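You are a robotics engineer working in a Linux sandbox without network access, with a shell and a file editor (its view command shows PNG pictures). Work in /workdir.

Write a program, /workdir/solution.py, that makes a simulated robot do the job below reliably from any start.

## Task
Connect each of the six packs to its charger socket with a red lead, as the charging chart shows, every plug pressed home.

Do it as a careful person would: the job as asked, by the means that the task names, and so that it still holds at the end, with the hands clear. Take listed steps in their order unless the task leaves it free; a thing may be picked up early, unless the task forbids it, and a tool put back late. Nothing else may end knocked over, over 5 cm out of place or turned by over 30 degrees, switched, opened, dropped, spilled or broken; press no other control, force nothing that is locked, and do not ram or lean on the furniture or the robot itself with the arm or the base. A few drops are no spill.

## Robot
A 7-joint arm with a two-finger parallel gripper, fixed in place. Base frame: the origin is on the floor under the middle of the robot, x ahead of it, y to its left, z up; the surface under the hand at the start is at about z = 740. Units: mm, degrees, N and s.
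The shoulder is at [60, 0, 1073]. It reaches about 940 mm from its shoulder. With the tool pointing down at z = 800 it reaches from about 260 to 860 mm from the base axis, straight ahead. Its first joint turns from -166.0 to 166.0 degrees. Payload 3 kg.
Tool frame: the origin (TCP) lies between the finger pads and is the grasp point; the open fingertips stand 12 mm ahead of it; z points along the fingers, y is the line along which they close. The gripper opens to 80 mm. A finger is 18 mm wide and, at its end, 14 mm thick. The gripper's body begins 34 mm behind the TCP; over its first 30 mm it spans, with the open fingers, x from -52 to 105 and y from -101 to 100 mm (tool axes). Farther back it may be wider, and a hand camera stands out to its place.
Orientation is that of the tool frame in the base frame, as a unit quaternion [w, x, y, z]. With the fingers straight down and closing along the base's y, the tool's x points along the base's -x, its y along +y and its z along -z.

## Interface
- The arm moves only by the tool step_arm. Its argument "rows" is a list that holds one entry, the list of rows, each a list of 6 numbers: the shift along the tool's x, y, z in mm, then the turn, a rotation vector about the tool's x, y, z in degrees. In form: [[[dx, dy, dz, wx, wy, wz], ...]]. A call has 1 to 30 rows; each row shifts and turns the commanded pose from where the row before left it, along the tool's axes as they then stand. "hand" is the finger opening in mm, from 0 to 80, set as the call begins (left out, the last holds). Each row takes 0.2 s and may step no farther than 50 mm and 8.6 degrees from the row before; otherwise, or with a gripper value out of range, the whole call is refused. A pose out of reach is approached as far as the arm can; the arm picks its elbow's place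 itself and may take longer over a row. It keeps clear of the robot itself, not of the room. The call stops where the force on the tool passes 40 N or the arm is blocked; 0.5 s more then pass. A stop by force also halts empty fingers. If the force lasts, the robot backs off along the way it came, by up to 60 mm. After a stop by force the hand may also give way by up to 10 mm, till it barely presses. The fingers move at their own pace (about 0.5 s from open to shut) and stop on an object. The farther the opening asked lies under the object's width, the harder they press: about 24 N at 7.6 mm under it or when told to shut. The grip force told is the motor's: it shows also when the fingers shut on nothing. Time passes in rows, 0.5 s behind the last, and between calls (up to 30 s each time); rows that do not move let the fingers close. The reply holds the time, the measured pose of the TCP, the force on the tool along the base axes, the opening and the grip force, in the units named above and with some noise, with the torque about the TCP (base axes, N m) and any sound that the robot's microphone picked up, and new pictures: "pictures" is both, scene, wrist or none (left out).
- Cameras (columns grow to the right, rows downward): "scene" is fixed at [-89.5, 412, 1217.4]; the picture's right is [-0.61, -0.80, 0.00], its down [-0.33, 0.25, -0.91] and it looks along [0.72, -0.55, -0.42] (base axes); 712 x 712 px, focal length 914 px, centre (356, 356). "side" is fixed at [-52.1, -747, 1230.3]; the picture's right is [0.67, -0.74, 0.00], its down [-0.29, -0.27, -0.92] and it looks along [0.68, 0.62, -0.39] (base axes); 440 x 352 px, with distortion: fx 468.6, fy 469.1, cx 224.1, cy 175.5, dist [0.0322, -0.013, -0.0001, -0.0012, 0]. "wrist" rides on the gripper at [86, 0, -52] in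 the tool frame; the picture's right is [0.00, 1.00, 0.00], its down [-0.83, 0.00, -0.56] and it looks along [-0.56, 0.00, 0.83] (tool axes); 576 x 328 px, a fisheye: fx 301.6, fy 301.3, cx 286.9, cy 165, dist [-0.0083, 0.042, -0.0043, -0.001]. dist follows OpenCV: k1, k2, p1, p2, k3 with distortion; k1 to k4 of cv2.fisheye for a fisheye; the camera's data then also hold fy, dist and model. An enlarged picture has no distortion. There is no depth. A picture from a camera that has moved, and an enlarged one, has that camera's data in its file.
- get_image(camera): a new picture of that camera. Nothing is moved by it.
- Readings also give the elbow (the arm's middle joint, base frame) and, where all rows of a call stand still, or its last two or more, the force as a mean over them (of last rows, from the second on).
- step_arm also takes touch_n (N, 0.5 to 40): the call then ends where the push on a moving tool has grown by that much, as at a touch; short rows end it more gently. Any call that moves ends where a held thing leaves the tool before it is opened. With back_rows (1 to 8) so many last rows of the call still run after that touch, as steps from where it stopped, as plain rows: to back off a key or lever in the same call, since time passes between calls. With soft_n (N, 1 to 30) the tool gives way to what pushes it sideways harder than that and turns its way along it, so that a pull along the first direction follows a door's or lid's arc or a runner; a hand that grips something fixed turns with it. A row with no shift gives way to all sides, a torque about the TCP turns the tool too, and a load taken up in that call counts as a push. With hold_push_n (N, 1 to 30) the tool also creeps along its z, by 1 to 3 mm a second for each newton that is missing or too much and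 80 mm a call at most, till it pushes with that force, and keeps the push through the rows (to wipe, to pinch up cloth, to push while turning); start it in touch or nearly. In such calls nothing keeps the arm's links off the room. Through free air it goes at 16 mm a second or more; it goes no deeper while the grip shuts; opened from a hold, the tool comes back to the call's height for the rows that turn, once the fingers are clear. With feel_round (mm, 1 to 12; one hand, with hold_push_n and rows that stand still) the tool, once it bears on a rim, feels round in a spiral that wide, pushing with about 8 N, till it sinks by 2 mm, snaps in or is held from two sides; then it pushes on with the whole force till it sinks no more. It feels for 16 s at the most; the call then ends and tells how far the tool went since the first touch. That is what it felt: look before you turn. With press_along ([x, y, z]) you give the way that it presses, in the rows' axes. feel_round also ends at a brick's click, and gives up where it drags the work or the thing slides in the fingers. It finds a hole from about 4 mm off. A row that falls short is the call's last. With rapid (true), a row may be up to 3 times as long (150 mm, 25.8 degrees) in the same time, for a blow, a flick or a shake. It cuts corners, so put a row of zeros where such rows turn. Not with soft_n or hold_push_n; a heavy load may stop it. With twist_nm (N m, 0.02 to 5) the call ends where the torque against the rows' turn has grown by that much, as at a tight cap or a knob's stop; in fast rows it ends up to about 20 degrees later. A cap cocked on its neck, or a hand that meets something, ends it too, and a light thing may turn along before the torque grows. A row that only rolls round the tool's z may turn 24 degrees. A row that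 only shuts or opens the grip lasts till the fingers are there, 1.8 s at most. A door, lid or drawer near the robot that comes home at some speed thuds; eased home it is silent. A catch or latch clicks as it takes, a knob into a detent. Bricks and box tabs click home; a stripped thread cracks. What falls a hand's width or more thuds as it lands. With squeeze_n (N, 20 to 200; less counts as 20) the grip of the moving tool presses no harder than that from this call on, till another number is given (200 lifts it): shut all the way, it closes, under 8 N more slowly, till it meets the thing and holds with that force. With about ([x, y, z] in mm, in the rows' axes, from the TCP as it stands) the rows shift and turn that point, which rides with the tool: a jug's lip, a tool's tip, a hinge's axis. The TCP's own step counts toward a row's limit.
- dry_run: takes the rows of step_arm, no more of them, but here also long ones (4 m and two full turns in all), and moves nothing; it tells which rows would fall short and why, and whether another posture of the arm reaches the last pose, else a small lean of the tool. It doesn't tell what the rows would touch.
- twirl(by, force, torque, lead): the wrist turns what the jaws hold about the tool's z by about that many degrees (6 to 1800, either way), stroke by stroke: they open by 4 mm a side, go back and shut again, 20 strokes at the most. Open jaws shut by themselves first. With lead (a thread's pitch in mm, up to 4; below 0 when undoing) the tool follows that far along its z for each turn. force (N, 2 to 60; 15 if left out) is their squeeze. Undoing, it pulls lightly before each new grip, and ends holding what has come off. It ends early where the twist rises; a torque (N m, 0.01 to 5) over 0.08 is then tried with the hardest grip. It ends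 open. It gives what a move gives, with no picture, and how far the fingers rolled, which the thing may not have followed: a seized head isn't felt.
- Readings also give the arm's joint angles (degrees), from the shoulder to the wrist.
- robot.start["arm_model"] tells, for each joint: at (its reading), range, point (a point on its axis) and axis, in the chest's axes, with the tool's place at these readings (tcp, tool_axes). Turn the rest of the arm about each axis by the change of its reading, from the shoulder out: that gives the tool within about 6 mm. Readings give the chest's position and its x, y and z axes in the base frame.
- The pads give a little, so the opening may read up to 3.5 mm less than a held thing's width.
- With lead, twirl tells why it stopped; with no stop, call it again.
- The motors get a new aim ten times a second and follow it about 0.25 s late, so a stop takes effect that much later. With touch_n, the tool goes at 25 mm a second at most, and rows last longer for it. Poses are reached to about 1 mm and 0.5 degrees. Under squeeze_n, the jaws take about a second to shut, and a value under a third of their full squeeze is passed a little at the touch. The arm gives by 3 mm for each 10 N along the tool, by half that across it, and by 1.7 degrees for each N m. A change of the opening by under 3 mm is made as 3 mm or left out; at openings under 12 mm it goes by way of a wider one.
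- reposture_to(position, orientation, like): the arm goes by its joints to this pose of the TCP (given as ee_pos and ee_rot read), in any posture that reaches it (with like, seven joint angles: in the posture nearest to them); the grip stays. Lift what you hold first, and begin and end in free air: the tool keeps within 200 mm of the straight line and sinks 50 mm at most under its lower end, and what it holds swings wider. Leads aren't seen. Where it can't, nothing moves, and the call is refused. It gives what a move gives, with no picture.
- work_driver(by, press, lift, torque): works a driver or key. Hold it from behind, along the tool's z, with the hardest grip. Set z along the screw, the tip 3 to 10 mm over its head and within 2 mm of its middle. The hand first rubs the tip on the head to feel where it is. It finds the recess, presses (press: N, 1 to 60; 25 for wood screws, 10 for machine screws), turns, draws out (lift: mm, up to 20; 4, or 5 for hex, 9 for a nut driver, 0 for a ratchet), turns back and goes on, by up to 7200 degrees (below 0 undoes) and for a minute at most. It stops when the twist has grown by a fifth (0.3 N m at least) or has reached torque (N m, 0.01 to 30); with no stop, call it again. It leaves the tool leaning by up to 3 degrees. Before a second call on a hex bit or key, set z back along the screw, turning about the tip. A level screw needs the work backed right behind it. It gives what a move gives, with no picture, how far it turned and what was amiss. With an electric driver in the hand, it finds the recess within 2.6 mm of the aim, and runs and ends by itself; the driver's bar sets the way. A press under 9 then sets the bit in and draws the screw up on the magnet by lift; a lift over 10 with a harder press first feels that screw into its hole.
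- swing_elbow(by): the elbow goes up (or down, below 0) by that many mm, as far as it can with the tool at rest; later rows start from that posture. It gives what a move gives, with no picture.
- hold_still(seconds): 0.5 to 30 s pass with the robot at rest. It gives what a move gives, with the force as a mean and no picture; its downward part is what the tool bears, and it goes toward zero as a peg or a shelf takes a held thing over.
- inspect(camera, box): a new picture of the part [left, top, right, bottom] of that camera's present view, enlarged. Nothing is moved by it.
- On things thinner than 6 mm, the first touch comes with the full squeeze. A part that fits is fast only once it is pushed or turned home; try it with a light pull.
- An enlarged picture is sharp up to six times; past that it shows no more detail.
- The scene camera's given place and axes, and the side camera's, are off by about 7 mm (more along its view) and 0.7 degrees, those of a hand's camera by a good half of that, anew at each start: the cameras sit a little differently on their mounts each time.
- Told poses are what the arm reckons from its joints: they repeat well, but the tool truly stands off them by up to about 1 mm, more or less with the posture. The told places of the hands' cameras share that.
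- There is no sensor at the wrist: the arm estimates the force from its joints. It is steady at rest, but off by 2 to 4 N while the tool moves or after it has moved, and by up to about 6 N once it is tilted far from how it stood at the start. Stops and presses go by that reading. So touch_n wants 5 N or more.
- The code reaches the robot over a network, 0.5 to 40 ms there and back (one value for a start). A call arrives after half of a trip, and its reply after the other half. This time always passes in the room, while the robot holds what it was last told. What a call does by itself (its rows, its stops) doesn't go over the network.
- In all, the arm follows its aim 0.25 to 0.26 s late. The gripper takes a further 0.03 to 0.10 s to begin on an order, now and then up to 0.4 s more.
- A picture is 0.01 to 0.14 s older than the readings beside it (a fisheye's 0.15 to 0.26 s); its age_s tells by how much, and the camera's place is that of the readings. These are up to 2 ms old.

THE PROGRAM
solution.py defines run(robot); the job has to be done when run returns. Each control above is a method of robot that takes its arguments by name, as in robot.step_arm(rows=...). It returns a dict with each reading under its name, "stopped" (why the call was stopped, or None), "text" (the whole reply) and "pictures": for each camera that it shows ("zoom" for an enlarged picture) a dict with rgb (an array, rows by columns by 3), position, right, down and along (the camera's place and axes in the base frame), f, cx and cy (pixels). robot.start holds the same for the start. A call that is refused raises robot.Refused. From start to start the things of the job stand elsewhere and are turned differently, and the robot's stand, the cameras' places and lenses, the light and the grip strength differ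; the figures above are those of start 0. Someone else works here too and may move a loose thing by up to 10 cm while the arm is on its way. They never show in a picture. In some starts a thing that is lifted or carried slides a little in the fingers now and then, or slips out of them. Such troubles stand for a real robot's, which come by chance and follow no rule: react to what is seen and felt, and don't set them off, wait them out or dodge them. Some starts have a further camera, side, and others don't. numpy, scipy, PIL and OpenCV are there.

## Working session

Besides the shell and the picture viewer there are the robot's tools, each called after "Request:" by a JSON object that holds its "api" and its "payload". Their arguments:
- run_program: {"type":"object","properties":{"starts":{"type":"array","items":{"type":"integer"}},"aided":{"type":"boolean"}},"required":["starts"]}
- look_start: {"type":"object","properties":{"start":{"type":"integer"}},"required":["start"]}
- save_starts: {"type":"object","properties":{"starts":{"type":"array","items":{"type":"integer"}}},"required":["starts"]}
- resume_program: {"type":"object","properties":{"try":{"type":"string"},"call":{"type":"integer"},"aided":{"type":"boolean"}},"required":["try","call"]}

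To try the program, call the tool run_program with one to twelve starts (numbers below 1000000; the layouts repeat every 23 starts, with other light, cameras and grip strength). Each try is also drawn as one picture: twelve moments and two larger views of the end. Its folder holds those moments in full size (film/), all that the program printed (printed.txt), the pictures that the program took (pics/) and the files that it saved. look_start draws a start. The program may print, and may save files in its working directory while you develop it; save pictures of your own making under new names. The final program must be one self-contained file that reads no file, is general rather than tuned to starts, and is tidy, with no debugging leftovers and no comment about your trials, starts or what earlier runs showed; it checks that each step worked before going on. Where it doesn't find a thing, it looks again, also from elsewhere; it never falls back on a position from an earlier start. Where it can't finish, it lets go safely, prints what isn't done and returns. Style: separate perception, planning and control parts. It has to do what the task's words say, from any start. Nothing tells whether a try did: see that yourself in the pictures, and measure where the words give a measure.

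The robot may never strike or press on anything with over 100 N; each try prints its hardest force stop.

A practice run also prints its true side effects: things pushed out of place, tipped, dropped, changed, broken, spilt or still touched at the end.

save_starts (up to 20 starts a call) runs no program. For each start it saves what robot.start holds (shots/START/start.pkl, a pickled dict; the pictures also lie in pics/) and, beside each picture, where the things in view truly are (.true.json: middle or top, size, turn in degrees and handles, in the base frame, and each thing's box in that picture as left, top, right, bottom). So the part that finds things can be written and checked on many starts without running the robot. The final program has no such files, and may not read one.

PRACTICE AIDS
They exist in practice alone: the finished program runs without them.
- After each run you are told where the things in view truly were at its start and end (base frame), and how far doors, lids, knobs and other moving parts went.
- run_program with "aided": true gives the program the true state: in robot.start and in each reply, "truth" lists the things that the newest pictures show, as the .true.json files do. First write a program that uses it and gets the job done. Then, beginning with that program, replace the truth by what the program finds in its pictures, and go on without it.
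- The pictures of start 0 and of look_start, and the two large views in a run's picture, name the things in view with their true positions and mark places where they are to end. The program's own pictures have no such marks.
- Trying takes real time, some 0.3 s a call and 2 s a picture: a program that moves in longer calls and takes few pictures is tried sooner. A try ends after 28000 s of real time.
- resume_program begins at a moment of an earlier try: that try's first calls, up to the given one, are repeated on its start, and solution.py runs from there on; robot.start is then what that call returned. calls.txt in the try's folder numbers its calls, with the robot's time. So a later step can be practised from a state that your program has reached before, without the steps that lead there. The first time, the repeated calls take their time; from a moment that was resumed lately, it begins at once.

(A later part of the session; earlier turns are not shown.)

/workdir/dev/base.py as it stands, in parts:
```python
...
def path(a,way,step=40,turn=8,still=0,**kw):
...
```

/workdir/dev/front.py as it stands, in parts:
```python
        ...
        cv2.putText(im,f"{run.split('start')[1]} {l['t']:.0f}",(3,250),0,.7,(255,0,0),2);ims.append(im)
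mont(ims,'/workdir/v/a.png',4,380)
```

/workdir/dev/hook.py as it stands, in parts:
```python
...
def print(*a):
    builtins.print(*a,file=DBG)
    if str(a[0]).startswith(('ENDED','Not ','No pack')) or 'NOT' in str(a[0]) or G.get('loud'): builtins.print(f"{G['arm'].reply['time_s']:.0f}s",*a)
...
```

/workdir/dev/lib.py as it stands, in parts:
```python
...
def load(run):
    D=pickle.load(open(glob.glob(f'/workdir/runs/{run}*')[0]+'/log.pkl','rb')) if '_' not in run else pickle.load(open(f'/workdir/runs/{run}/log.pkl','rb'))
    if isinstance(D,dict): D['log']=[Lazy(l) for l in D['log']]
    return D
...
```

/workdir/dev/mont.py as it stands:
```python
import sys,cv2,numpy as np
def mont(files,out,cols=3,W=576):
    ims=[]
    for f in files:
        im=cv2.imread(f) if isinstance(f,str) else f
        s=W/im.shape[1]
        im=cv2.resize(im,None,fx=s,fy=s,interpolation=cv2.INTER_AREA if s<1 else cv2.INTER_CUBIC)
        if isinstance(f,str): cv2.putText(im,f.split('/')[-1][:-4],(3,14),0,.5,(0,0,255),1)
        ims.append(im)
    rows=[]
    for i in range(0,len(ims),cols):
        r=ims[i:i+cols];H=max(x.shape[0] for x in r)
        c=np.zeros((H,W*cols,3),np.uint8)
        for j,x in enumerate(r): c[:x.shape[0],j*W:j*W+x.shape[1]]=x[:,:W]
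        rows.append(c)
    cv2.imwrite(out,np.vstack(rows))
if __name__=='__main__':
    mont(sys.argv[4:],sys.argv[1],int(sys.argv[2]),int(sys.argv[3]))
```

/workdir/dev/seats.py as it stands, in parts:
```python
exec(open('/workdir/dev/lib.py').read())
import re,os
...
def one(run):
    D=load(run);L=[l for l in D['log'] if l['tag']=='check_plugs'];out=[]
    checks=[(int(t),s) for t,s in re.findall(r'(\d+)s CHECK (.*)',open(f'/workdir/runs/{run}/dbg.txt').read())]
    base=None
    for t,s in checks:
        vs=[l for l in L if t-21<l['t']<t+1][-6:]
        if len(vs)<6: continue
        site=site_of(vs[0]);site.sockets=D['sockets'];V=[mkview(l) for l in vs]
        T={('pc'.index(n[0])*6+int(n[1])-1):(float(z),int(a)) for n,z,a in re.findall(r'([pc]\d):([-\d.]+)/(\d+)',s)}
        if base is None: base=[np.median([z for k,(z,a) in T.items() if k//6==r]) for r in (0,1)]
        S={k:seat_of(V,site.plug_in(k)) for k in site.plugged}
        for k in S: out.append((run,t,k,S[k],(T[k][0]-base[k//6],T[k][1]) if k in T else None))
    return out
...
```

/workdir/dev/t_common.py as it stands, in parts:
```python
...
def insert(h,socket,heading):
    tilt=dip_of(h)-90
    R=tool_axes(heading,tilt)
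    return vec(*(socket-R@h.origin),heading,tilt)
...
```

```bash
cd /workdir; cat > dev/pics.py <<'E'
"""pics.py run [t0 t1] : list ; pics.py -m cols W run:t,t,.. : montage (plain runs without logs)"""
import sys,glob,os,json,numpy as np,cv2
sys.path.insert(0,'/workdir/dev')
from mont import mont
def pics(run):
    d=f'/workdir/runs/{run}'
    fs=sorted(glob.glob(d+'/pics/*_zoom.png'),key=lambda f:int(os.path.basename(f).split('_')[0]))
    calls=[l.split() for l in open(d+'/calls.txt') if 'inspect' in l]
    return [(int(c[0]),float(c[1]),f,json.load(open(f[:-3]+'json'))) for c,f in zip(calls,fs)]
def kind(j):
    f=j['f'];return {}.get(0) or ('W' if f<430 else 'V' if f<650 else 'c' if f<800 else 'n' if f<1000 else 'h' if abs(j['cy']-287)>100 else 'p')
if __name__=='__main__':
    if sys.argv[1]=='-m':
        ims=[]
        for spec in sys.argv[4:]:
            run,ts=spec.split(':');P=pics(run)
            for t in ts.split(','):
                n,tt,f,j=min(P,key=lambda p:abs(p[1]-float(t)));im=cv2.imread(f)
                cv2.putText(im,f"{run.split('start')[-1]} {tt:.0f}",(3,28),0,1,(255,0,0),2);ims.append(im)
        mont(ims,'/workdir/v/a.png',int(sys.argv[2]),int(sys.argv[3]))
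    else:
        a,b=(float(x) for x in sys.argv[2:4]) if len(sys.argv)>2 else (0,1e9)
        print(' '.join(f"{t:.0f}{kind(j)}" for n,t,f,j in pics(sys.argv[1]) if a<=t<=b))
E
python3 - <<'E'
import sys; sys.path.insert(0,'dev')
from pics import *
from collections import Counter
print(Counter((round(j['f']),round(j['cy'])) for n,t,f,j in pics('062_start250')))
E
for s in 250 264 245; do echo $s; python3 dev/pics.py 062_start$s; done
```

```text
Counter({(1542, 293): 131, (425, 290): 117, (1090, -91): 54, (288, 290): 38, (530, 290): 24, (678, 142): 17})
250
2W 4V 8V 10V 16V 19V 20V 26W 29W 32W 36p 39p 69W 73p 77p 89h 98h 106h 136W 139W 142W 146W 150p 153p 160c 165h 174h 184h 212W 215W 219p 222p 258W 260p 264p 276h 285h 292h 320W 324W 327W 330W 335p 338p 346c 351h 360h 366h 377h 405W 408W 412p 415p 447W 451p 454p 467h 476h 485h 513W 516W 520W 523W 526p 530p 537c 542h 550h 557h 568h 596W 599W 603p 606p 641W 644p 647p 659h 668h 676h 704W 707W 710W 714W 718p 721p 728c 734h 743h 749h 759h 788W 791W 824W 829p 832p 846h 865W 869W 903W 908p 911p 913p 916p 950W 953p 956p 969h 978h 985h 1012W 1015W 1018W 1021W 1025p 1028p 1035c 1041c 1055W 1058W 1062W 1065W 1068p 1072p 1078c 1092W 1095W 1099W 1102W 1106p 1109p 1151W 1154W 1158W 1161W 1164p 1167p 1199W 1203W 1206W 1209W 1213p 1216p 1224c 1228c 1234h 1243h 1249h 1258h 1284W 1287W 1322W 1351W 1354p 1359p 1361p 1366p 1402W 1404p 1408p 1410p 1413p 1418W 1420p 1424p 1454W 1457p 1460p 1462p 1466p 1499W 1502p 1505p 1512W 1515p 1518p 1526W 1528p 1532p 1533p 1537p 1570W 1573p 1576p 1578p 1582p 1586W 1589p 1593p 1628W 1630p 1634p 1639p 1642p 1656h 1665h 1675h 1704W 1707W 1710W 1714W 1716p 1720p 1723p 1759W 1762W 1765W 1769W 1774p 1777p 1785c 1799W 1803W 1806W 1809W 1814p 1818p 1826c 1840W 1844W 1847W 1850W 1855p 1858p 1893W 1896W 1900W 1903W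 1906p 1909p 1917c 1923c 1936W 1939W 1942W 1946W 1948p 1951p 1959c 1964c 1978W 1982W 1985W 1988W 1991p 1994p 2024W 2028W 2031W 2034W 2037p 2040p 2110V 2112V 2116V 2118V 2122V 2123V 2147W 2150p 2153p 2156p 2159p 2173h 2182h 2191h 2198h 2205h 2236V 2238V 2242V 2244V 2247V 2249V 2256W 2261W 2291W 2297p 2302p 2337W 2340p 2344p 2346p 2349p 2354W 2357p 2360p 2390W 2394p 2397p 2413h 2421h 2423h 2436h 2465W 2468W 2472W 2475W 2478p 2481p 2514W 2518W 2521W 2524W 2527p 2530p 2536c 2549W 2553W 2556W 2559W 2562p 2565p 2573c 2578h 2587h 2595h 2624W 2627W 2630p 2634p 2669W 2672p 2675p 2714W 2717p 2720p 2732h 2741h 2747h 2755h 2784W 2788W 2791W 2794W 2798p 2801p 2832W 2836W 2839W 2842W 2845p 2848p 2878W 2882W 2885W 2888W 2892W 2896p 2899p 2933W 2937W 2940W 2943W 2947W 2951p 2954p 2988W 2991W 2994W 2998W 3000p 3004p 3037W 3041W 3044W 3047W 3050p 3053p 3084W 3087W 3091W 3094W 3096p 3100p 3136V 3138V 3142V 3144V 3148V 3150V
264
3W 5V 8V 10V 17V 19V 21V 27W 29W 33W 37W 41p 44p 78W 83p 86p 98h 107h 114h 142W 146W 149W 152W 156p 159p 167c 172h 180h 190h 218W 223W 226p 229p 263W 267p 270p 282h 291h 298h 327W 330W 334W 337W 341p 344p 352c 357h 367h 373h 384h 412W 417p 420p 434h 442h 451h 477W 480W 483W 486W 490p 493p 500c 506h 514h 525h 553W 556W 560p 563p 597W 600p 604p 615h 623h 630h 637h 639h 666W 669W 672W 675W 680p 683p 690c 696h 704h 710h 720h 748W 752W 786W 789p 792p 806h 814h 821h 828h 844h 873W 877W 880W 883W 885p 888p 894c 906W 910W 913W 916W 918p 921p 942W 946W 949W 952W 955p 958p 989V 991V 995V 997V 1000V 1002V 1010W 1013W 1016W 1020W 1023p 1026p 1043W 1047W 1050W 1053W 1057p 1060p 1069W 1073W 1076W 1079W 1083p 1086p 1095W 1099W 1102W 1105W 1109p 1112p 1121W 1124W 1128W 1131W 1134p 1138p 1178V 1180V 1183V 1185V 1189V 1191V 1197W 1202p 1205p 1236W 1264W 1268p 1272p 1285h 1294h 1302h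 1330W 1333W 1336W 1339W 1342p 1345p 1368W 1371W 1374W 1378W 1380p 1384p 1405W 1408W 1412W 1415W 1418p 1421p 1430W 1434W 1437W 1440W 1443p 1446p 1454W 1457W 1460W 1463W 1466p 1469p 1477W 1480W 1484W 1487W 1490p 1493p 1501W 1504W 1507W 1510W 1513p 1517p 1562V 1564V 1568V 1569V 1573V 1575V 1582W 1612W 1616p 1619p 1655W 1658p 1661p 1680W 1684p 1687p 1691p 1695p 1710h 1719h 1721h 1736W 1739p 1742p 1754h 1762h 1770h 1776h 1783h 1799h 1834W 1866W 1870p 1874p 1885h 1894h 1901h 1907h 1914h 1943W 1947W 1950W 1953W 1956W 1959W 1962W 1981W 1985W 1988W 1991W 1994W 1998p 2001p 2009c 2016h 2024h 2030h 2040h 2068W 2096W 2099p 2103p 2132W 2162W 2190W 2193p 2197p 2208h 2216h 2241W 2245p 2248p 2258h 2266h 2272h 2279h 2281h 2297h 2312h 2342W 2346W 2349W 2352W 2355W 2358W 2361W 2395V 2397V 2401V 2403V 2406V 2408V 2415W 2419W 2422W 2425W 2429p 2432p 2440c 2447h 2455h 2464h 2465h 2496W 2500W 2504W 2508p 2511p 2544W 2549p 2552p 2565h 2573h 2581h 2607W 2610W 2614W 2617W 2621p 2624p 2632c 2637h 2645h 2653h 2662h 2664h 2666h 2693W 2697W 2702W 2707W 2713W 2717W 2722W 2727W 2734W 2739W 2743W 2749W 2754W 2760W 2764W 2768p 2771p 2777W 2780W 2786W 2791W 2796W 2801W 2806W 2811W 2817W 2825V 2827V 2831V 2833V 2836V 2838V
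245
2W 4V 8V 10V 17V 19V 21V 27W 29W 33W 37W 41p 45p 78W 83p 86p 99h 108h 115h 142W 146W 149W 152W 156p 160p 167c 173h 181h 187h 198h 227W 232W 235p 238p 273W 277p 281p 292h 301h 309h 336W 340W 343W 347W 351p 355p 362c 368h 377h 384h 390h 401h 430W 434W 439p 442p 474W 479p 482p 495h 503h 510h 518h 547W 551W 554W 557W 561p 564p 571c 577h 586h 597h 617h 645W 649W 653p 656p 692W 696p 699p 711h 720h 728h 755W 758W 762W 765W 769p 772p 775p 780p 785p 806W 810W 813W 816W 820p 823p 827p 834c 840h 848h 858h 867h 896W 900W 903W 906W 909p 912p 930c 944h 950h 959h 989W 992W 996p 999p 1034W 1037p 1040p 1052h 1061h 1067h 1075h 1102W 1106W 1109W 1112W 1117p 1120p 1128c 1134h 1142h 1148h 1159h 1188W 1192W 1196W 1232W 1263W 1266p 1269p 1305W 1308p 1311p 1324h 1333h 1341h 1370W 1373W 1376W 1380W 1385p 1388p 1395c 1410h 1418h 1424h 1433h 1435h 1468V 1470V 1473V 1475V 1479V 1481V
```

```bash
cd /workdir; python3 dev/pics.py -m 5 320 062_start264:786,792,806,814,821,828,844,873,877,880,883,885,888,894,906,913,918,942,949,993
```

```text
(no output)
```

View /workdir/v/a.png

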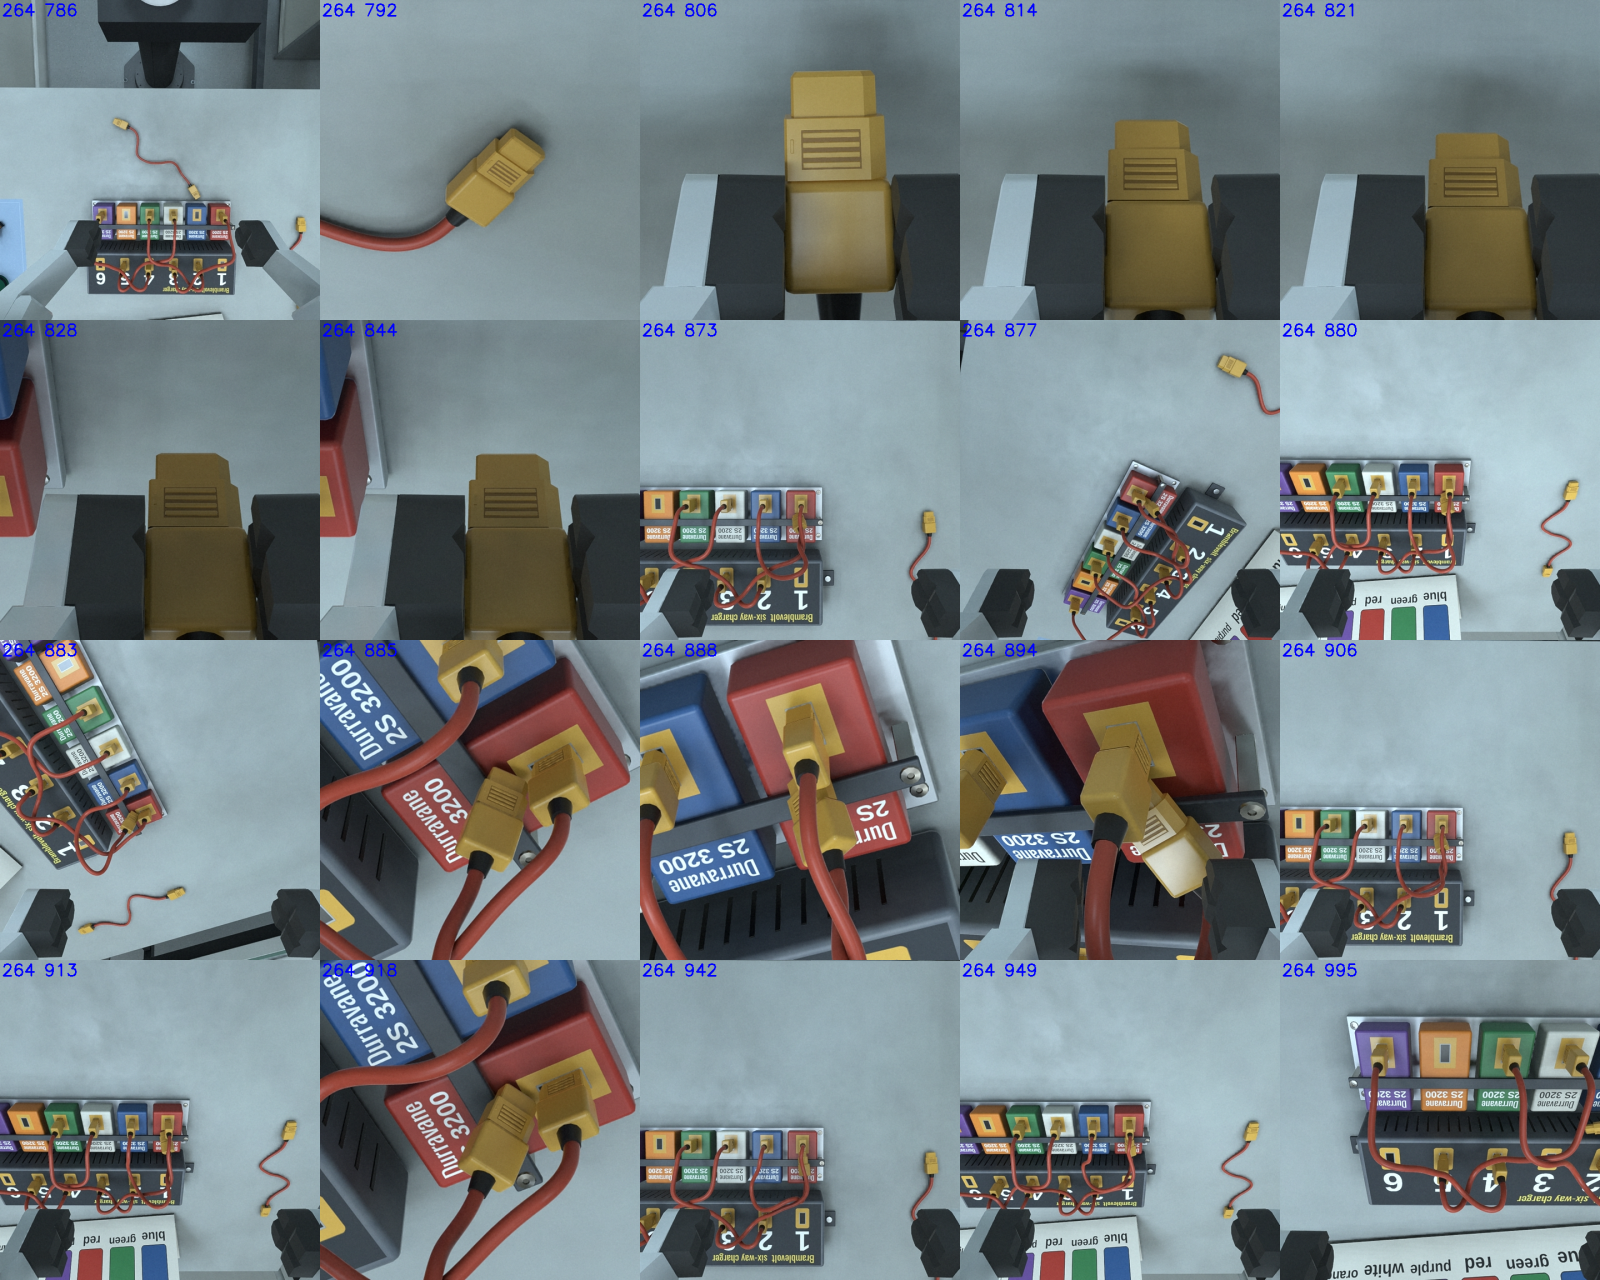

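```bash
cd /workdir; python3 dev/pics.py -m 6 267 062_start250:1284,1322,1351,1354,1402,1418,1499,1512,1570,1628,1704,1759,1799,1840,1893,1936,1978,2024,2116,2147,2242,2256,2291,2337,2390,2465,2514,2624,2714,2784,2832,2878,2933,2988,3084,3142
```

```text
(no output)
```

View /workdir/v/a.png

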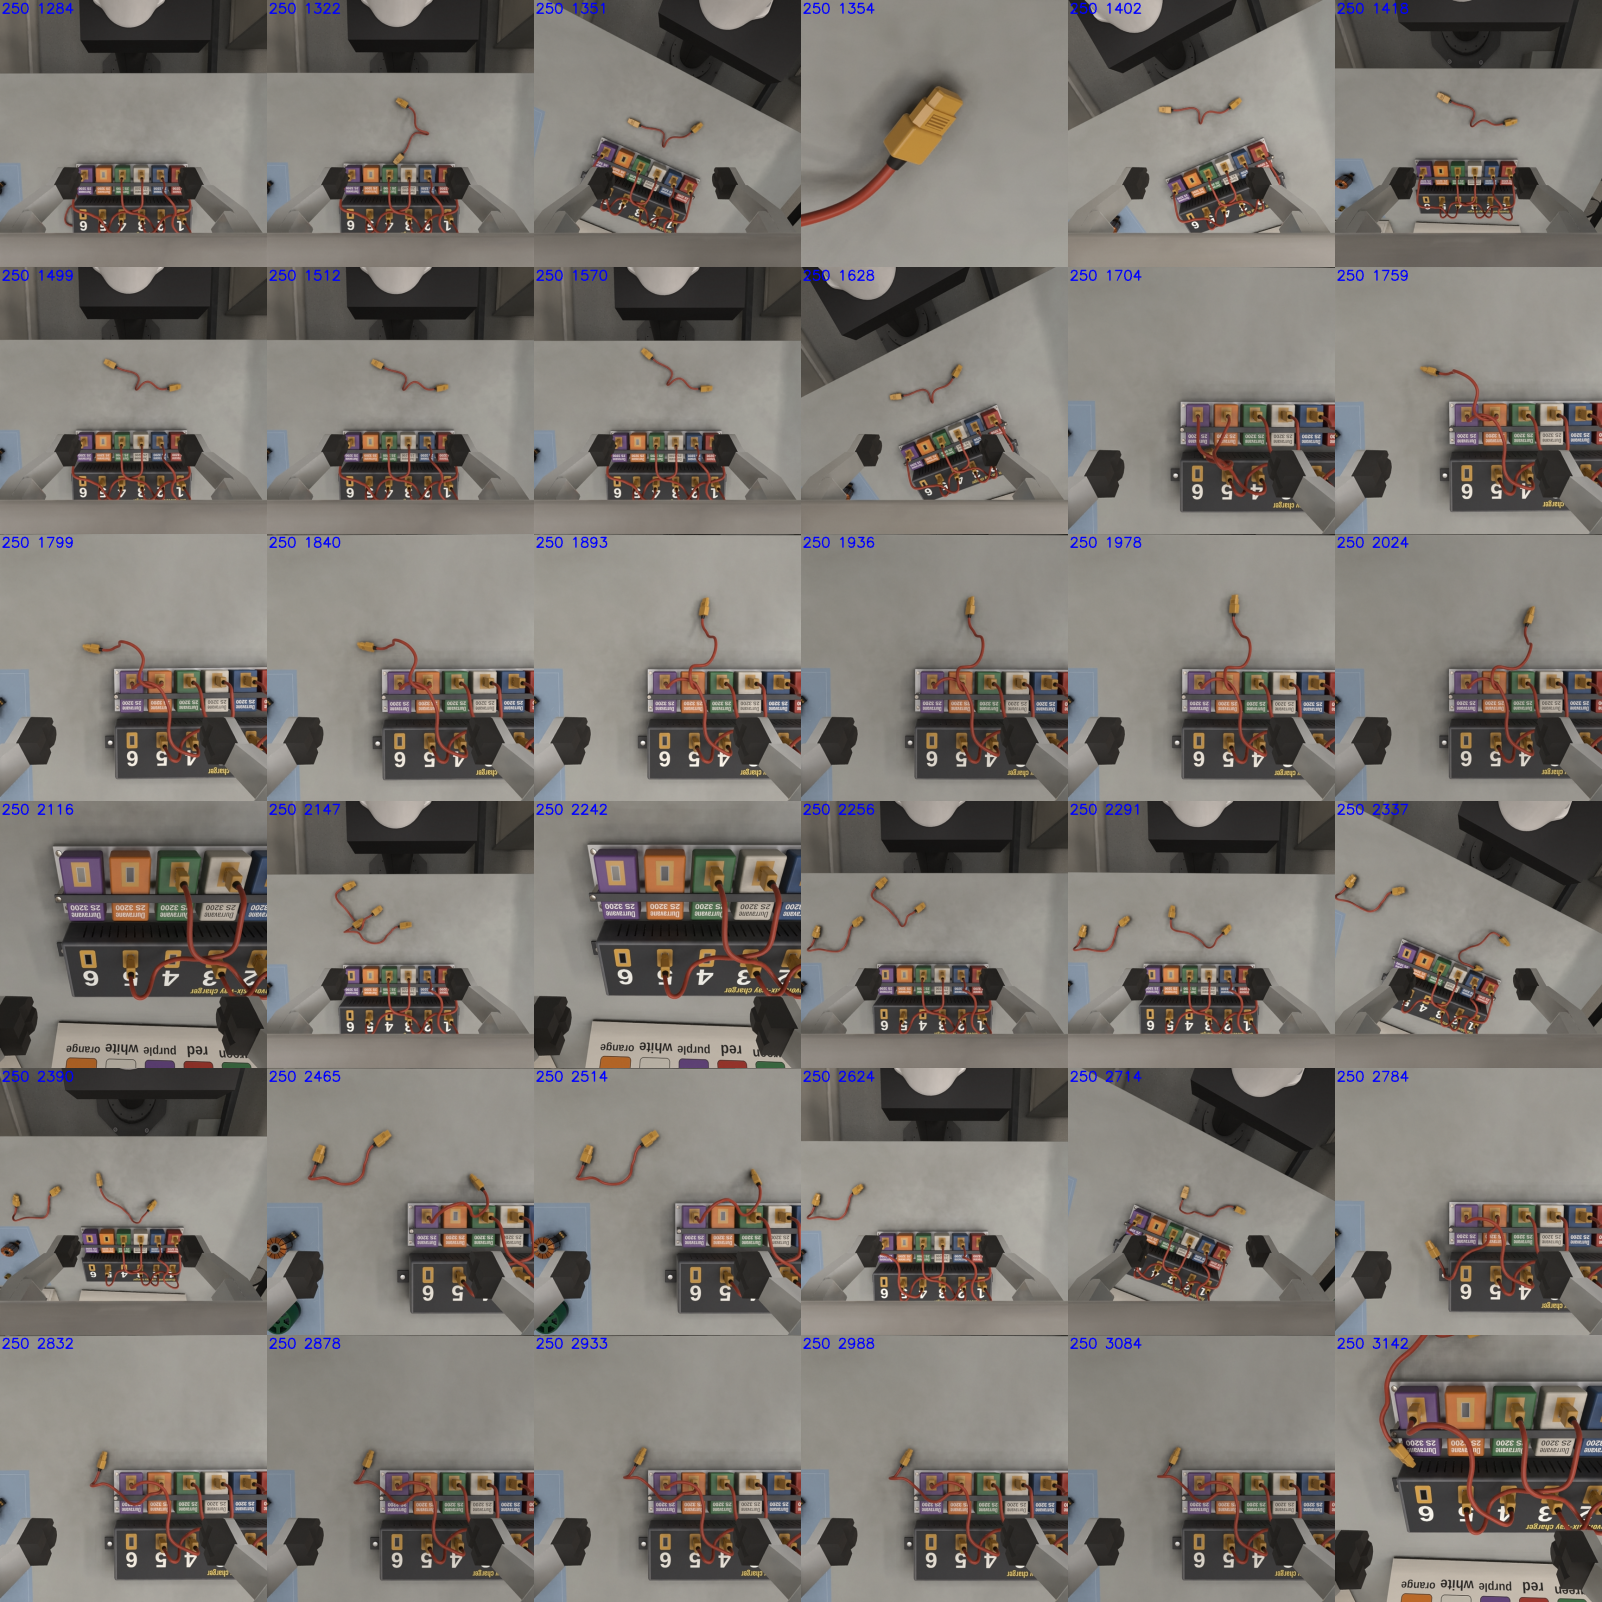

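```bash
cd /workdir; python3 dev/pics.py -m 6 267 062_start250:1035,1041,1078,1224,1228,1774,1777,1785,1818,1826,1906,1909,1917,1923,1951,1959,1964,2037,2798,2801,2845,2848,2892,2896; sed -n 60,235p src/d_plugs.py | grep -v '^$' | sed -n 1,150p
```

```text
    def boot_seen(self, plug):
        """How well the colours behind a plug fit its black boot and red cable, from 0 to 1."""
        across = np.linspace(-3, 3, 7)[:, None, None] * plug.axes[:, 1]
        colours = self.view.colours(along_plug(plug, np.arange(34.0, 48.0)) + across)
        yellow = np.median(sample(self.view.rgb, self.patch)[:, 0])
        black = ramp(colours[:, :4].max(-1), 0.45 * yellow, 0.3 * yellow)
        return float(np.sort(black, 0)[-3:].mean() + np.sort(redness(colours[:, 7:]), 0)[-2:].mean()) / 2
def yellow_outlines(view, depth, on_table=True):
    """The outlines of all yellow (not orange) patches of about a plug's size, at about this distance.
    On the table, patches that only a cable parts count as one."""
    per_mm = view.focal / depth
    rgb = cv2.GaussianBlur(view.rgb, (0, 0), 0.7)
    yellow, red = yellowness(rgb) > 0.3, redness(rgb) > 0.5
    warmth = rgb[..., 0] - rgb[..., 2]
    def disc(radius):
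        return cv2.getStructuringElement(cv2.MORPH_ELLIPSE, (2 * int(radius * per_mm + 0.5) + 1,) * 2)
    def seamless(mask):
        return cv2.morphologyEx(mask.astype(np.uint8), cv2.MORPH_CLOSE, disc(0.3))
    core = cv2.morphologyEx(seamless(yellow), cv2.MORPH_OPEN, disc(0.9))
    if on_table:
        gaps = cv2.morphologyEx(core, cv2.MORPH_CLOSE, disc(5)) & cv2.dilate(red.astype(np.uint8), disc(1.5))
        rows, columns = np.nonzero(gaps & ~core)
        off_packs = box_distance(view.at_height(np.stack([columns, rows], 1), PACK_TOP), STATION_BOXES[:1]) > 1
        core[rows[off_packs], columns[off_packs]] = 1
    outlines = []
    for patch in blobs(core, 110 * per_mm ** 2):
        columns, rows = patch.astype(int).T
        if np.median(hue_saturation(rgb[rows, columns])[0]) < 31:
            continue
        near = np.zeros(yellow.shape, np.uint8)
        near[rows, columns] = 1
        mask = seamless((cv2.dilate(near, disc(1.0)) > 0) & yellow & (warmth > 0.45 * np.median(warmth[rows, columns])))
        contours = cv2.findContours(mask, cv2.RETR_EXTERNAL, cv2.CHAIN_APPROX_NONE)[0]
        contours = [contour[:, 0] for contour in contours if len(contour) > 12 * per_mm]
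        if not contours:
            continue
        every = int(0.7 * per_mm) + 1
        pixels = np.concatenate(contours).astype(float)[::every]
        smooth = cv2.GaussianBlur(mask.astype(np.float32), (0, 0), 1.5)
        outward = -unit(np.stack([sample(smooth, pixels + step) - sample(smooth, pixels - step)
                                  for step in np.eye(2)], 1))
        beyond = sample(rgb, pixels + outward * (1.5 + 0.8 * per_mm))
        hidden = (redness(beyond) > 0.3) | (beyond.max(1) < 0.3 * np.median(rgb[rows, columns, 0]))
        outlines.append(Outline(view, pixels + 0.5 * outward, hidden, patch, every / per_mm))
    return outlines
def fit_plug(outlines, guess, free, extra=None):
    """Move a plug along and about its own axes (0 to 5) till it fills the outlines.
    Returns the plug and its mean miss.  extra gives further misses for a plug."""
    pivot = vec(-PLUG_LENGTH / 2, 0, 0)
    def moved(x):
        change = np.zeros(6)
        change[free] = x
        axes = turn(change[3:] * 4)
        return guess.carry(Frame(change[:3] + pivot - axes @ pivot, axes))
    def misses(x):
        plug = moved(x)
        return np.concatenate([outline.misses(plug) for outline in outlines] + ([extra(plug)] if extra else []))
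    x = np.zeros(len(free))
    for scale in (2.0, 0.3):
        for _ in range(8):
            now = misses(x)
            slopes = np.stack([(misses(x + 0.02 * step) - now) / 0.02 for step in np.eye(len(x))], 1)
            weighted = slopes.T / (1 + (now / scale) ** 2)
            change = np.linalg.solve(weighted @ slopes + 0.05 * np.eye(len(x)), -weighted @ now)
            x += change / max(1, abs(change).max() / 4)
            if abs(change).max() < 0.03 * scale:
                break
    seen = np.concatenate([~outline.hidden for outline in outlines])
    final = np.minimum(abs(misses(x)[:len(seen)]), 2)
    return moved(x), float(final.sum() / max(seen.sum(), 1)) + (seen.mean() < 0.25)
def fit_lying(outline):
    """The plug, lying flat on the table, that fits an outline best, and its miss."""
    points = outline.view.at_height(outline.patch, PLUG_THICKNESS / 2)
    axis = np.linalg.eigh(np.cov(points.T))[1][:, -1]
    fits = [fit_plug([outline], plug_frame(points.mean(0), heading_of(side * axis)), [0, 1, 5]) for side in (-1, 1)]
    return min(fits, key=lambda fit: fit[1] - 0.5 * outline.boot_seen(fit[0]))
def pitch_of(plug):
    return float(np.degrees(np.arcsin(-plug.axes[2, 0])))
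def lowest_point(plug):
    return plug.outward(PLUG_CORNERS)[..., 2].min() - 1.0
def fit_anyhow(outlines, middle=None):
    """The plug, in any attitude, that fits outlines from one or more views, and its miss.
    Without a rough middle the plug is taken to touch the table."""
    def rate(plug, miss):
        return miss - 0.5 * np.mean([outline.boot_seen(plug) for outline in outlines])
    def on_table(plug):
        return [lowest_point(plug)] * 10
    guesses = []
    for heading, pitch, roll in itertools.product(range(0, 360, 30), (0, 35, 65), (0, 60, 120)):
        place = middle
        if middle is None:
            height = -lowest_point(plug_frame(np.zeros(3), heading, pitch, roll))
            place = outlines[0].view.at_height(outlines[0].patch.mean(0), height)
        plug = plug_frame(place, heading, pitch, roll)
        guesses.append((rate(plug, np.mean([abs(outline.misses(plug)).mean() for outline in outlines]) / 3), plug))
    guesses.sort(key=lambda guess: guess[0])
    fits = [fit_plug(outlines, plug, list(range(6)), on_table if middle is None else None) for _, plug in guesses[:8]]
    best = min(fits, key=lambda fit: rate(*fit))
    flipped = best[0].carry(Frame(np.zeros(3), turn([180, 0, 0])))
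    other = fit_plug(outlines, flipped, list(range(6)), on_table if middle is None else None)
    return min(best, other, key=lambda fit: rate(*fit))
def meeting_point(outlines):
    """Where the lines of sight to the patches come closest together."""
    rays = [unit(outline.view.rays(outline.patch.mean(0))) for outline in outlines]
    across = [np.eye(3) - np.outer(ray, ray) for ray in rays]
    return np.linalg.solve(sum(across), sum(a @ o.view.camera().origin for a, o in zip(across, outlines)))
def outline_at(view, place, within, on_table=True):
    """The outline that lies nearest to a point as the view shows it, or None."""
    depth = view.camera().inward(place)[2]
    pixel = view.project(place)
    outlines = [(np.linalg.norm(outline.patch.mean(0) - pixel) * depth / view.focal, outline)
                for outline in yellow_outlines(view, depth, on_table)]
    off, nearest = min(outlines, key=lambda pair: pair[0], default=(np.inf, None))
    return nearest if off < within else None
def plug_near(view, plug):
    """A plug that touches the table, as a close view shows it near where it was; None if that is not clear."""
    outline = outline_at(view, middle_of(plug), 45)
    if outline is None or lowest_point(plug) > 4:
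        return None
    now, miss = fit_anyhow([outline])
    return now if miss < 0.6 and now.axes[:, 0] @ plug.axes[:, 0] > 0.5 else None
def held_frame(grip, dip, roll):
    """A plug in the tool's frame, gripped at a point, its nose dipping from x towards z."""
    axes = turn([0, -dip, 0]) @ turn([180 + roll, 0, 0])
    return Frame(grip + GRIP_BEHIND_TIP * axes[:, 0], axes)
def dip_of(held):
    return float(np.degrees(np.arctan2(held.axes[2, 0], held.axes[0, 0])))
def sharpened(view, pixels, plug):
    """An outline of these points near a plug's edge, moved to where the colours of its two sides mix evenly."""
    def outline(points):
        return Outline(view, points, np.zeros(len(points), bool), points, 0.0)
    off = outline(pixels).misses(plug)
    outward = unit(np.stack([outline(pixels + step).misses(plug) - off for step in np.eye(2)], 1))
    profiles = sample(view.rgb, pixels[:, None] + np.arange(-6, 6.5, 0.5)[:, None] * outward[:, None])
    inside, outside = profiles[:, :4].mean(1), profiles[:, -4:].mean(1)
    contrast = inside - outside
    share = ((profiles - outside[:, None]) * contrast[:, None]).sum(2) / ((contrast ** 2).sum(1, keepdims=True) + 1)
    return outline(pixels + outward * (share.clip(0, 1).sum(1, keepdims=True) * 0.5 - 6.25))
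```

View /workdir/v/a.png

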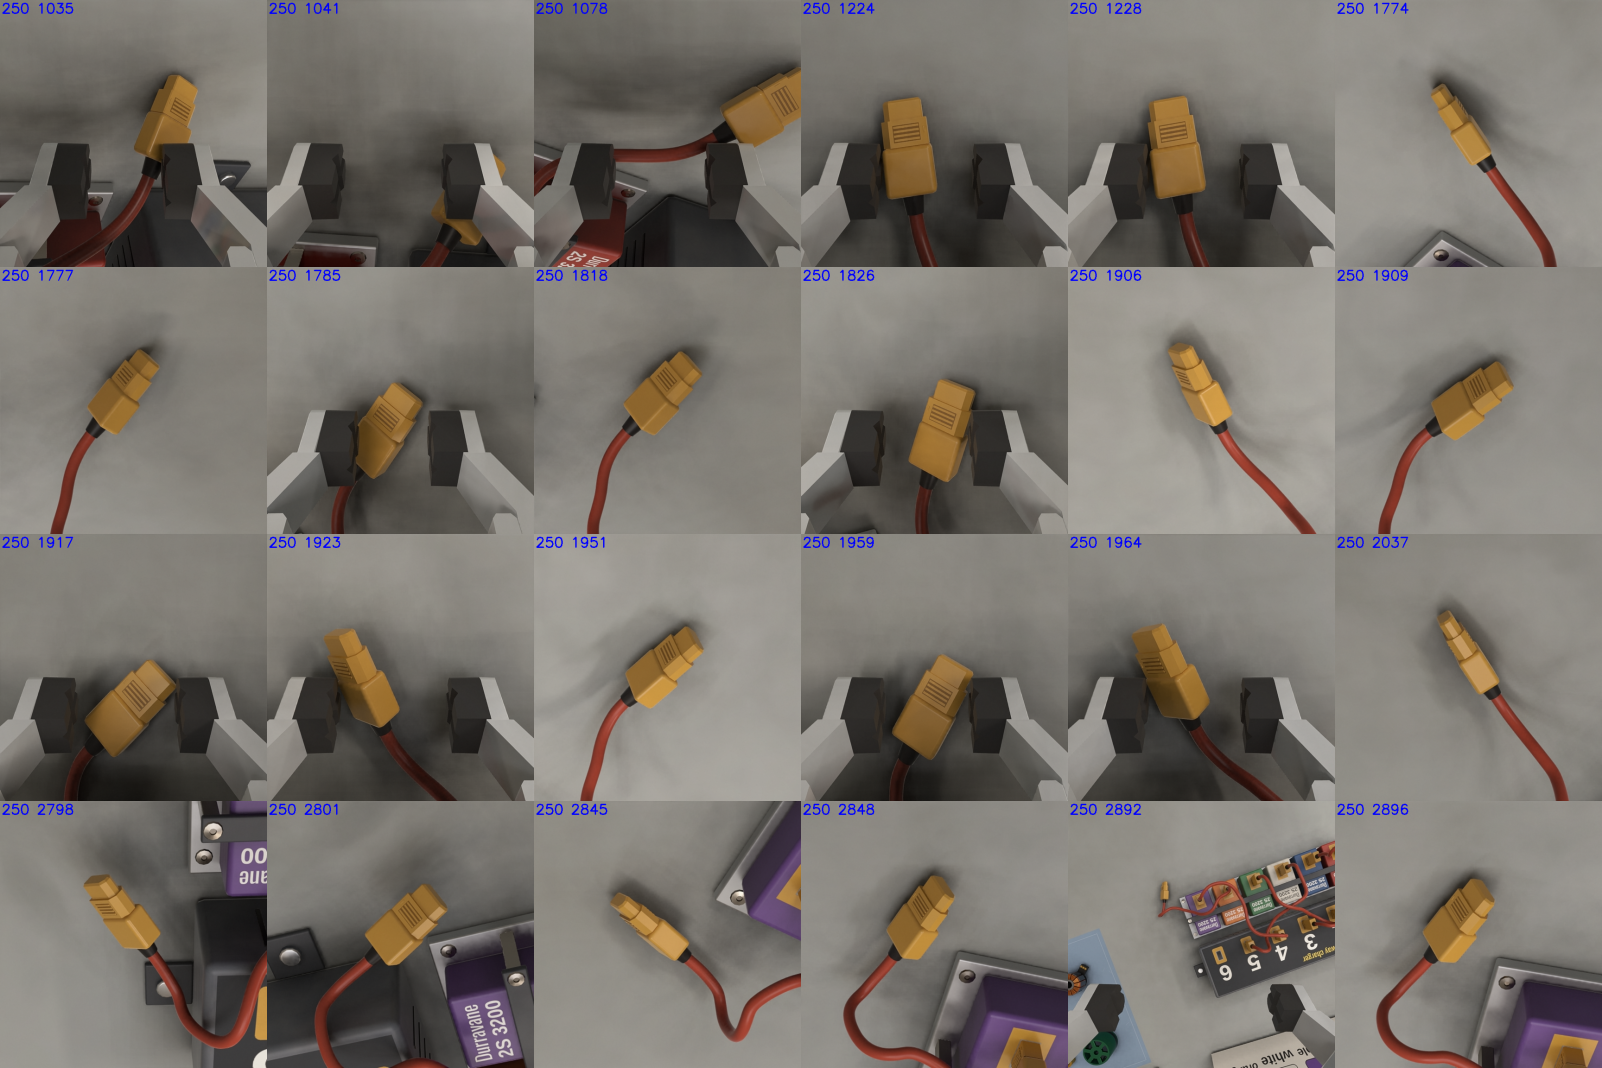

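```bash
cd /workdir; cat dev/lib.py | head -40; python3 - <<'E'
import glob,re
import numpy as np
rows=[]
for d in sorted(glob.glob('runs/05[7-9]_start*')):
    L=open(d+'/dbg.txt').read().split('\n')
    cur=None
    for l in L:
        m=re.match(r'(\d+)s PACK (\d)',l)
        if m: cur=dict(run=d[5:],t=int(m[1]),p=int(m[2]),ev=[],pos=None);rows.append(cur);continue
        if cur is None: continue
        m=re.match(r'(\d+)s trace \d+ \d+ \[([^\]]*)\] h(\S+) p(\S+)',l)
        if m and cur['pos'] is None: cur['pos']=[round(float(x)) for x in m[2].split()]+[int(m[3]),int(m[4])]
        if 'TROUBLE' in l: cur['ev'].append('!'+l.split()[3]+':'+' '.join(l.split()[5:8]))
        if 'DRAWN' in l: cur['ev'].append('draw')
        if 'UNPLUG' in l: cur['ev'].append('UNPLUG')
        if 'HEARD' in l and 'pop' in l: cur['ev'].append('POP')
        if 'CHARGER' in l: cur['done']=1;cur=None
for p in range(1,7):
    R=[r for r in rows if r['p']==p and r['pos']]
    P=np.array([r['pos'] for r in R]);s=1 if p<4 else -1
    P[:,1]=(P[:,1]-(3.5-p)*50)*s
    print('pack',p,len(R),'median',np.median(P[:,:3],0),'x>-10:',(P[:,0]>-10).sum(),'with events',sum(bool(r['ev']) for r in R))
    for r,q in zip(R,P):
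        if r['ev']: print('    ',r['run'][4:],q,r['ev'][:8],'' if r.get('done') else 'NOT DONE')
E
```

```text
import glob,pickle,sys,json
exec(''.join(open(f).read() for f in sorted(glob.glob('/workdir/src/*.py'))))
np.set_printoptions(precision=2,suppress=True,linewidth=170)
sys.path.insert(0,'/workdir/dev')
from mont import mont
def mkview(l): return View(l['rgb'].astype(np.float32),Frame(*l['tool']),Frame(*l['told']),l['f'],l['c'],l['mount'])
class Lazy(dict):
    def __missing__(self,k):
        if k=='rgb': return cv2.imdecode(self['jpg'],1)
        raise KeyError(k)
def load(run):
    D=pickle.load(open(glob.glob(f'/workdir/runs/{run}*')[0]+'/log.pkl','rb')) if '_' not in run else pickle.load(open(f'/workdir/runs/{run}/log.pkl','rb'))
    if isinstance(D,dict): D['log']=[Lazy(l) for l in D['log']]
    return D
def bgr(v): return np.ascontiguousarray(np.clip(v.rgb if hasattr(v,'rgb') else v,0,255).astype(np.uint8)[...,::-1])
def oldviews(run,tag=None,mount=np.zeros(6)):
    out=[]
    for l in load(run):
        if l['cam']!='wrist' or l['box'] is None or (tag is not None and l['tag']!=tag): continue
        p=l['pic'];T=Frame(l['p'],l['R']);A=Rotation.from_matrix(np.array([p[k] for k in('right','down','along')]).T).as_matrix()
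        out.append(View(p['rgb'].astype(np.float32),T,T.relative(Frame(p['position'],A)),p['f'],vec(p['cx'],p['cy']),mount))
    return out
SURVEY={k:(f'013_start{k}' if k==1 else f'014_start{k}' if k<12 else f'015_start{k}') for k in range(23)}
def ortho(v,x0,x1,y0,y1,z=4,res=1.0):
    xs=np.arange(x1,x0,-res);ys=np.arange(y1,y0,-res)
    P=np.stack(np.broadcast_arrays(xs[:,None],ys[None,:],z*1.0),-1)
    return v.colours(P)
def draw(im,v,plug,c=(0,255,0)):
    for part in PLUG_CORNERS:
        h=cv2.convexHull((v.project(plug.outward(part))*16).astype(np.int32)); cv2.polylines(im,[h],True,c,1,cv2.LINE_AA,4)
def descr(p): 
    a=p.axes; return f"{along_plug(p,19)} h{heading_of(a[:,0]):.1f} pitch{np.degrees(np.arcsin(-a[2,0])):.1f} roll{np.degrees(np.arctan2(a[2,1],a[2,2])):.1f}"
def site_of(l):
    s=Site(Frame(*l['frame']),nominal_sockets());s.plugged=set(l['plugged']);return s
def blacked(l):
    v=mkview(l);black_out(v,site_of(l).yellow_parts());return v
pack 1 28 median [-56.5 123.   19.5] x>-10: 3 with events 4
     start125 [101 125  25  66  38] ['!pick:plug has slid'] 
     start139 [-70 121  20 127  36] ['!plug_into_charger:arm was stopped', '!plug_into_charger:arm was stopped'] 
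     start148 [ 80 135  24  73  43] ['!stand_up:plug would not', '!stand_up:plug would not'] 
     start149 [-73 109  19 125  41] ['!measure_plug:plug is not', 'draw'] 
pack 2 28 median [-55.  120.5  20. ] x>-10: 2 with events 7
     start118 [-27 141  18 102  36] ['draw'] 
     start125 [-73 111  21 124  40] ['draw'] 
     start129 [-64 121  20 122  38] ['draw'] 
     start130 [-18 128  18 109  43] ['!pick:fingers did not'] 
     start131 [-72  90  20 129  28] ['!measure_held:plug in the'] 
     start153 [-39 123  17 120  47] ['!measure_plug:plug is not', '!pick:fingers did not'] 
     start158 [ 86 105  19  50  68] ['!pick:fingers did not'] 
pack 3 28 median [-53.5 124.   19. ] x>-10: 4 with events 0
pack 4 28 median [-54. 124.  20.] x>-10: 4 with events 7
     start118 [ -72  117   14 -125   50] ['draw'] 
     start125 [ -48  125   22 -110   38] ['draw'] 
     start129 [ -58  123   17 -120   48] ['draw'] 
     start130 [ -34  117   21 -106   47] ['draw'] 
     start126 [ -55  125   23 -113   44] ['!measure_plug:plug is not', 'draw'] 
     start131 [ -32  109   21 -110   46] ['draw', '!stand_up:plug would not'] 
     start156 [ 13 138  20 -96  49] ['draw', '!see_held:plug has slipped'] 
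pack 5 28 median [-53.  123.5  20. ] x>-10: 7 with events 3
     start129 [ -88   74   18 -138   33] ['!pick:plug has slid'] 
     start124 [-9 29 40 88 60] ['draw', '!pick:fingers did not'] 
     start126 [  22 -133   54  126   39] ['POP', '!measure_held:plug in the', '!pick:fingers did not', '!pick:fingers did not', 'POP', 'draw', '!pick:fingers did not', 'draw'] NOT DONE
pack 6 29 median [-60. 122.  18.] x>-10: 2 with events 1
     start125 [ 65 -47  43  94  15] ['!pick:fingers did not'] NOT DONE
```

```bash
cd /workdir; sed -n 236,330p src/d_plugs.py | grep -v '^$'; python3 - <<'E'
import glob,re
for d in sorted(glob.glob('runs/05[6-9]_start*')):
    out=[];anch=False
    for l in open(d+'/dbg.txt'):
        if re.match(r'\d+s PACK',l): anch=True;out.append('P'+l.split()[2])
        if re.match(r'\d+s (CHARGER|UNPLUG)',l): anch=False;out.append('C' if 'CHAR' in l else 'U')
        m=re.match(r'(\d+)s pick \[([^\]]*)\] w (\S+)',l)
        if m and float(m[3])<6: out.append('d' if anch else 'CABLE(%d,%d)'%tuple(float(x) for x in m[2].split()[:2]))
        m=re.match(r'(\d+)s TROUBLE in pick the fingers did not.*\] (\S+)',l)
        if m: out.append('miss')
        if 'RAKED' in l: out.append('rake')
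    s=' '.join(out)
    if 'CABLE' in s: print(d[5:],s)
E
python3 dev/pics.py -m 6 267 062_start245:1468,1470,1473,1475,1479,1481
```

```text
def reach_of(held):
    """How far a held plug stands out beyond the TCP."""
    return held.outward(PLUG_CORNERS[0])[:, 2].max() + PLUG_PARTS[0][5]
def across_width(held):
    return abs(held.axes[1, 1]) > 0.5
def fit_roughly(outline, plug, free, extra):
    """Fit a plug to the part of an outline that lies near it; None if there is none."""
    for within in (7.0, 1.2):
        part = outline.near(plug, within)
        if len(part.pixels) < 20:
            return None
        plug = fit_plug([part], plug, free, extra)[0]
    return plug
def fit_upright(outline, plug, extra):
    """Fit a held plug by its front half and by its boot, as its rear face mirrors the hand."""
    view = outline.view
    line = view.project(along_plug(plug, np.arange(22.0, 42.0, 0.1)) + [BOOT_RADIUS, 0, 0])
    red = sample(cv2.blur(view.rgb[..., 0], (9, 3)), line)
    black = red < 0.5 * np.median(red[:30])
    def boot(plug):
        base = along_plug(plug, PLUG_LENGTH) + BOOT_RADIUS * unit(np.cross([0, 1, 0], plug.axes[:, 0]))
        return [(view.project(base)[1] - line[np.argmax(black), 1]) / 10] * 6 + extra(plug)
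    for within in (4.0, 1.0):
        part = outline.near(plug, within)
        front = part.pixels[(part.pixels[:, 1] < view.project(along_plug(plug, 13.0) + [4, 0, 0])[1]) & ~part.hidden]
        if len(front) < 15 or not black.any():
            return None
        plug = fit_plug([sharpened(view, front, plug)], plug, NO_ROLL, boot)[0]
    return plug
def fit_held(view, reach=None):
    """The plug between the fingers, in the tool's frame; None if it is not seen well.
    A plug that is gripped across its thickness shows its narrow side, which does not
    tell its distance: for such a plug its reach beyond the TCP has to be given."""
    view = View(view.rgb, level_frame(0, 0, 0, 0), view.told, view.focal, view.centre, view.mount)
    outline = outline_at(view, vec(0, 0, 13), 25, on_table=False)
    if outline is None:
        return None
    def felt(plug):
        return [] if reach is None else [(reach_of(plug) - reach) / 4] * 30
    def fitting(plug):
        if plug is None or abs(plug.origin[1]) > 3 or (reach is not None and dip_of(plug) < 25):
            return 0.0
        return (abs(outline.misses(plug)[~outline.hidden]) < 0.35).sum() * outline.spacing
    rolls = (0, 180) if reach is None else (90, 270)
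    plugs = [fit_roughly(outline, held_frame(vec(-4, 0, 7), dip, roll), NO_ROLL, felt)
             for dip in (15, 40, 65) for roll in rolls]
    guesses = [fit_roughly(outline, held_frame(vec(-6, 0, 7), 90, roll), [0, 1, 2], felt) for roll in rolls]
    upright = [fit_upright(outline, plug, felt) for plug in guesses + [max(plugs, key=fitting)] if plug is not None]
    upright = max((plug for plug in upright if plug is not None and dip_of(plug) > 68), key=fitting, default=None)
    best = max(plugs, key=fitting)
    if fitting(upright) > max(30, 0.75 * fitting(best)):
        return Frame(upright.origin + [0.7, 0, 0], upright.axes)
    if fitting(best) < 35:
        return None
    part = outline.near(best, 0.8)
    first, last = view.project(along_plug(best, vec(17, 31)))[:, 1]
    shaded = (part.pixels[:, 1] > first) & (part.pixels[:, 1] < last)
    return fit_plug([sharpened(view, part.pixels[~shaded & ~part.hidden], best)], best, NO_ROLL, felt)[0]
def seat_of(views, home):
    """How far the back of a plug stands off the place that it has when home; None if no plug shows there.
    What is looked for is the edge between the yellow back and the black boot, on the side of each camera."""
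    back, shifts = along_plug(home, PLUG_LENGTH), box_points((-10, -10, -2), (10, 10, 9), 0.5)
    edges = [np.zeros(len(shifts))]
    for view in views:
        if view.shows(view.project(back), 30):
            facing = heading_of(view.camera().origin - back)
            ring = np.array([towards(facing + angle) for angle in range(-90, 91, 30)])
            outer, inner = (view.colours(back + 0.9 * UP + shifts[:, None] + radius * ring) for radius in (4.0, 2.9))
            edges.append((yellowness(outer) * ramp(inner[..., 0] / (outer[..., 0] + 1), 0.9, 0.1)).mean(1))
    edge = np.sort(edges, 0)[-3:].mean(0)
    return shifts[np.argmax(edge)] if edge.max() > 0.28 else None
def is_home(seat):
    return seat is not None and seat[2] < 1.25 and np.hypot(*seat[:2]) < 3.4
056_start101 P3 C P1 C P2 C P4 C CABLE(148,-195) P6 C P5 C
056_start102 P3 C P1 miss miss miss miss miss miss d miss U CABLE(-224,-69) P4 miss C P1 C P6 C P5 C CABLE(137,-204) P2 C
056_start108 P3 C P1 C CABLE(167,175) CABLE(-211,-66) P4 C P6 d C P5 C P2 C
056_start111 P3 C P1 C CABLE(1,73) CABLE(-63,58) CABLE(-112,105) C P2 C P4 C P6 C P5 C U miss P2
056_start112 P3 C CABLE(173,190) P1 C P2 C P4 C CABLE(169,-167) P6 miss C P5 C
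056_start84 CABLE(-32,-197) P3 miss d miss d miss miss d U P3 C P1 C miss CABLE(59,176) CABLE(-120,59) CABLE(-158,-21) CABLE(-149,2) miss P4 d d
057_start125 P3 C P4 d C P1 C P6 C P2 d C P5 C miss miss CABLE(76,-27) CABLE(-103,-64) C P6 miss
057_start130 P3 C P4 d C P1 C P2 miss C P6 C CABLE(133,190) CABLE(-189,-72) P5 C CABLE(120,-52) C CABLE(69,-9) C
058_start115 P4 C P3 C P1 C CABLE(240,-186) P6 C P2 C P5 C
058_start117 P3 C P4 C P1 C P6 C P2 C CABLE(167,-173) P5 C
058_start119 P4 C P3 C P1 C P6 C CABLE(129,195) CABLE(-196,-63) P2 C P5 C
058_start121 P3 C P4 C CABLE(-154,-74) P1 C P6 C P2 C P5 C
058_start124 P3 C P4 C P1 C P6 C P2 C CABLE(138,-186) P5 d miss C
058_start126 P3 C P4 d C P1 C P6 C P2 C CABLE(174,174) P5 miss miss d miss d d d
059_start148 P3 C P4 C P1 C P6 C P2 C CABLE(78,-183) P5 C
059_start153 P3 C P4 C P1 C P2 miss C P6 C CABLE(130,197) CABLE(-201,-61) CABLE(-134,-82) P5 C
059_start158 P3 C P4 C P1 C P6 C CABLE(169,185) P2 miss C P5 C
```

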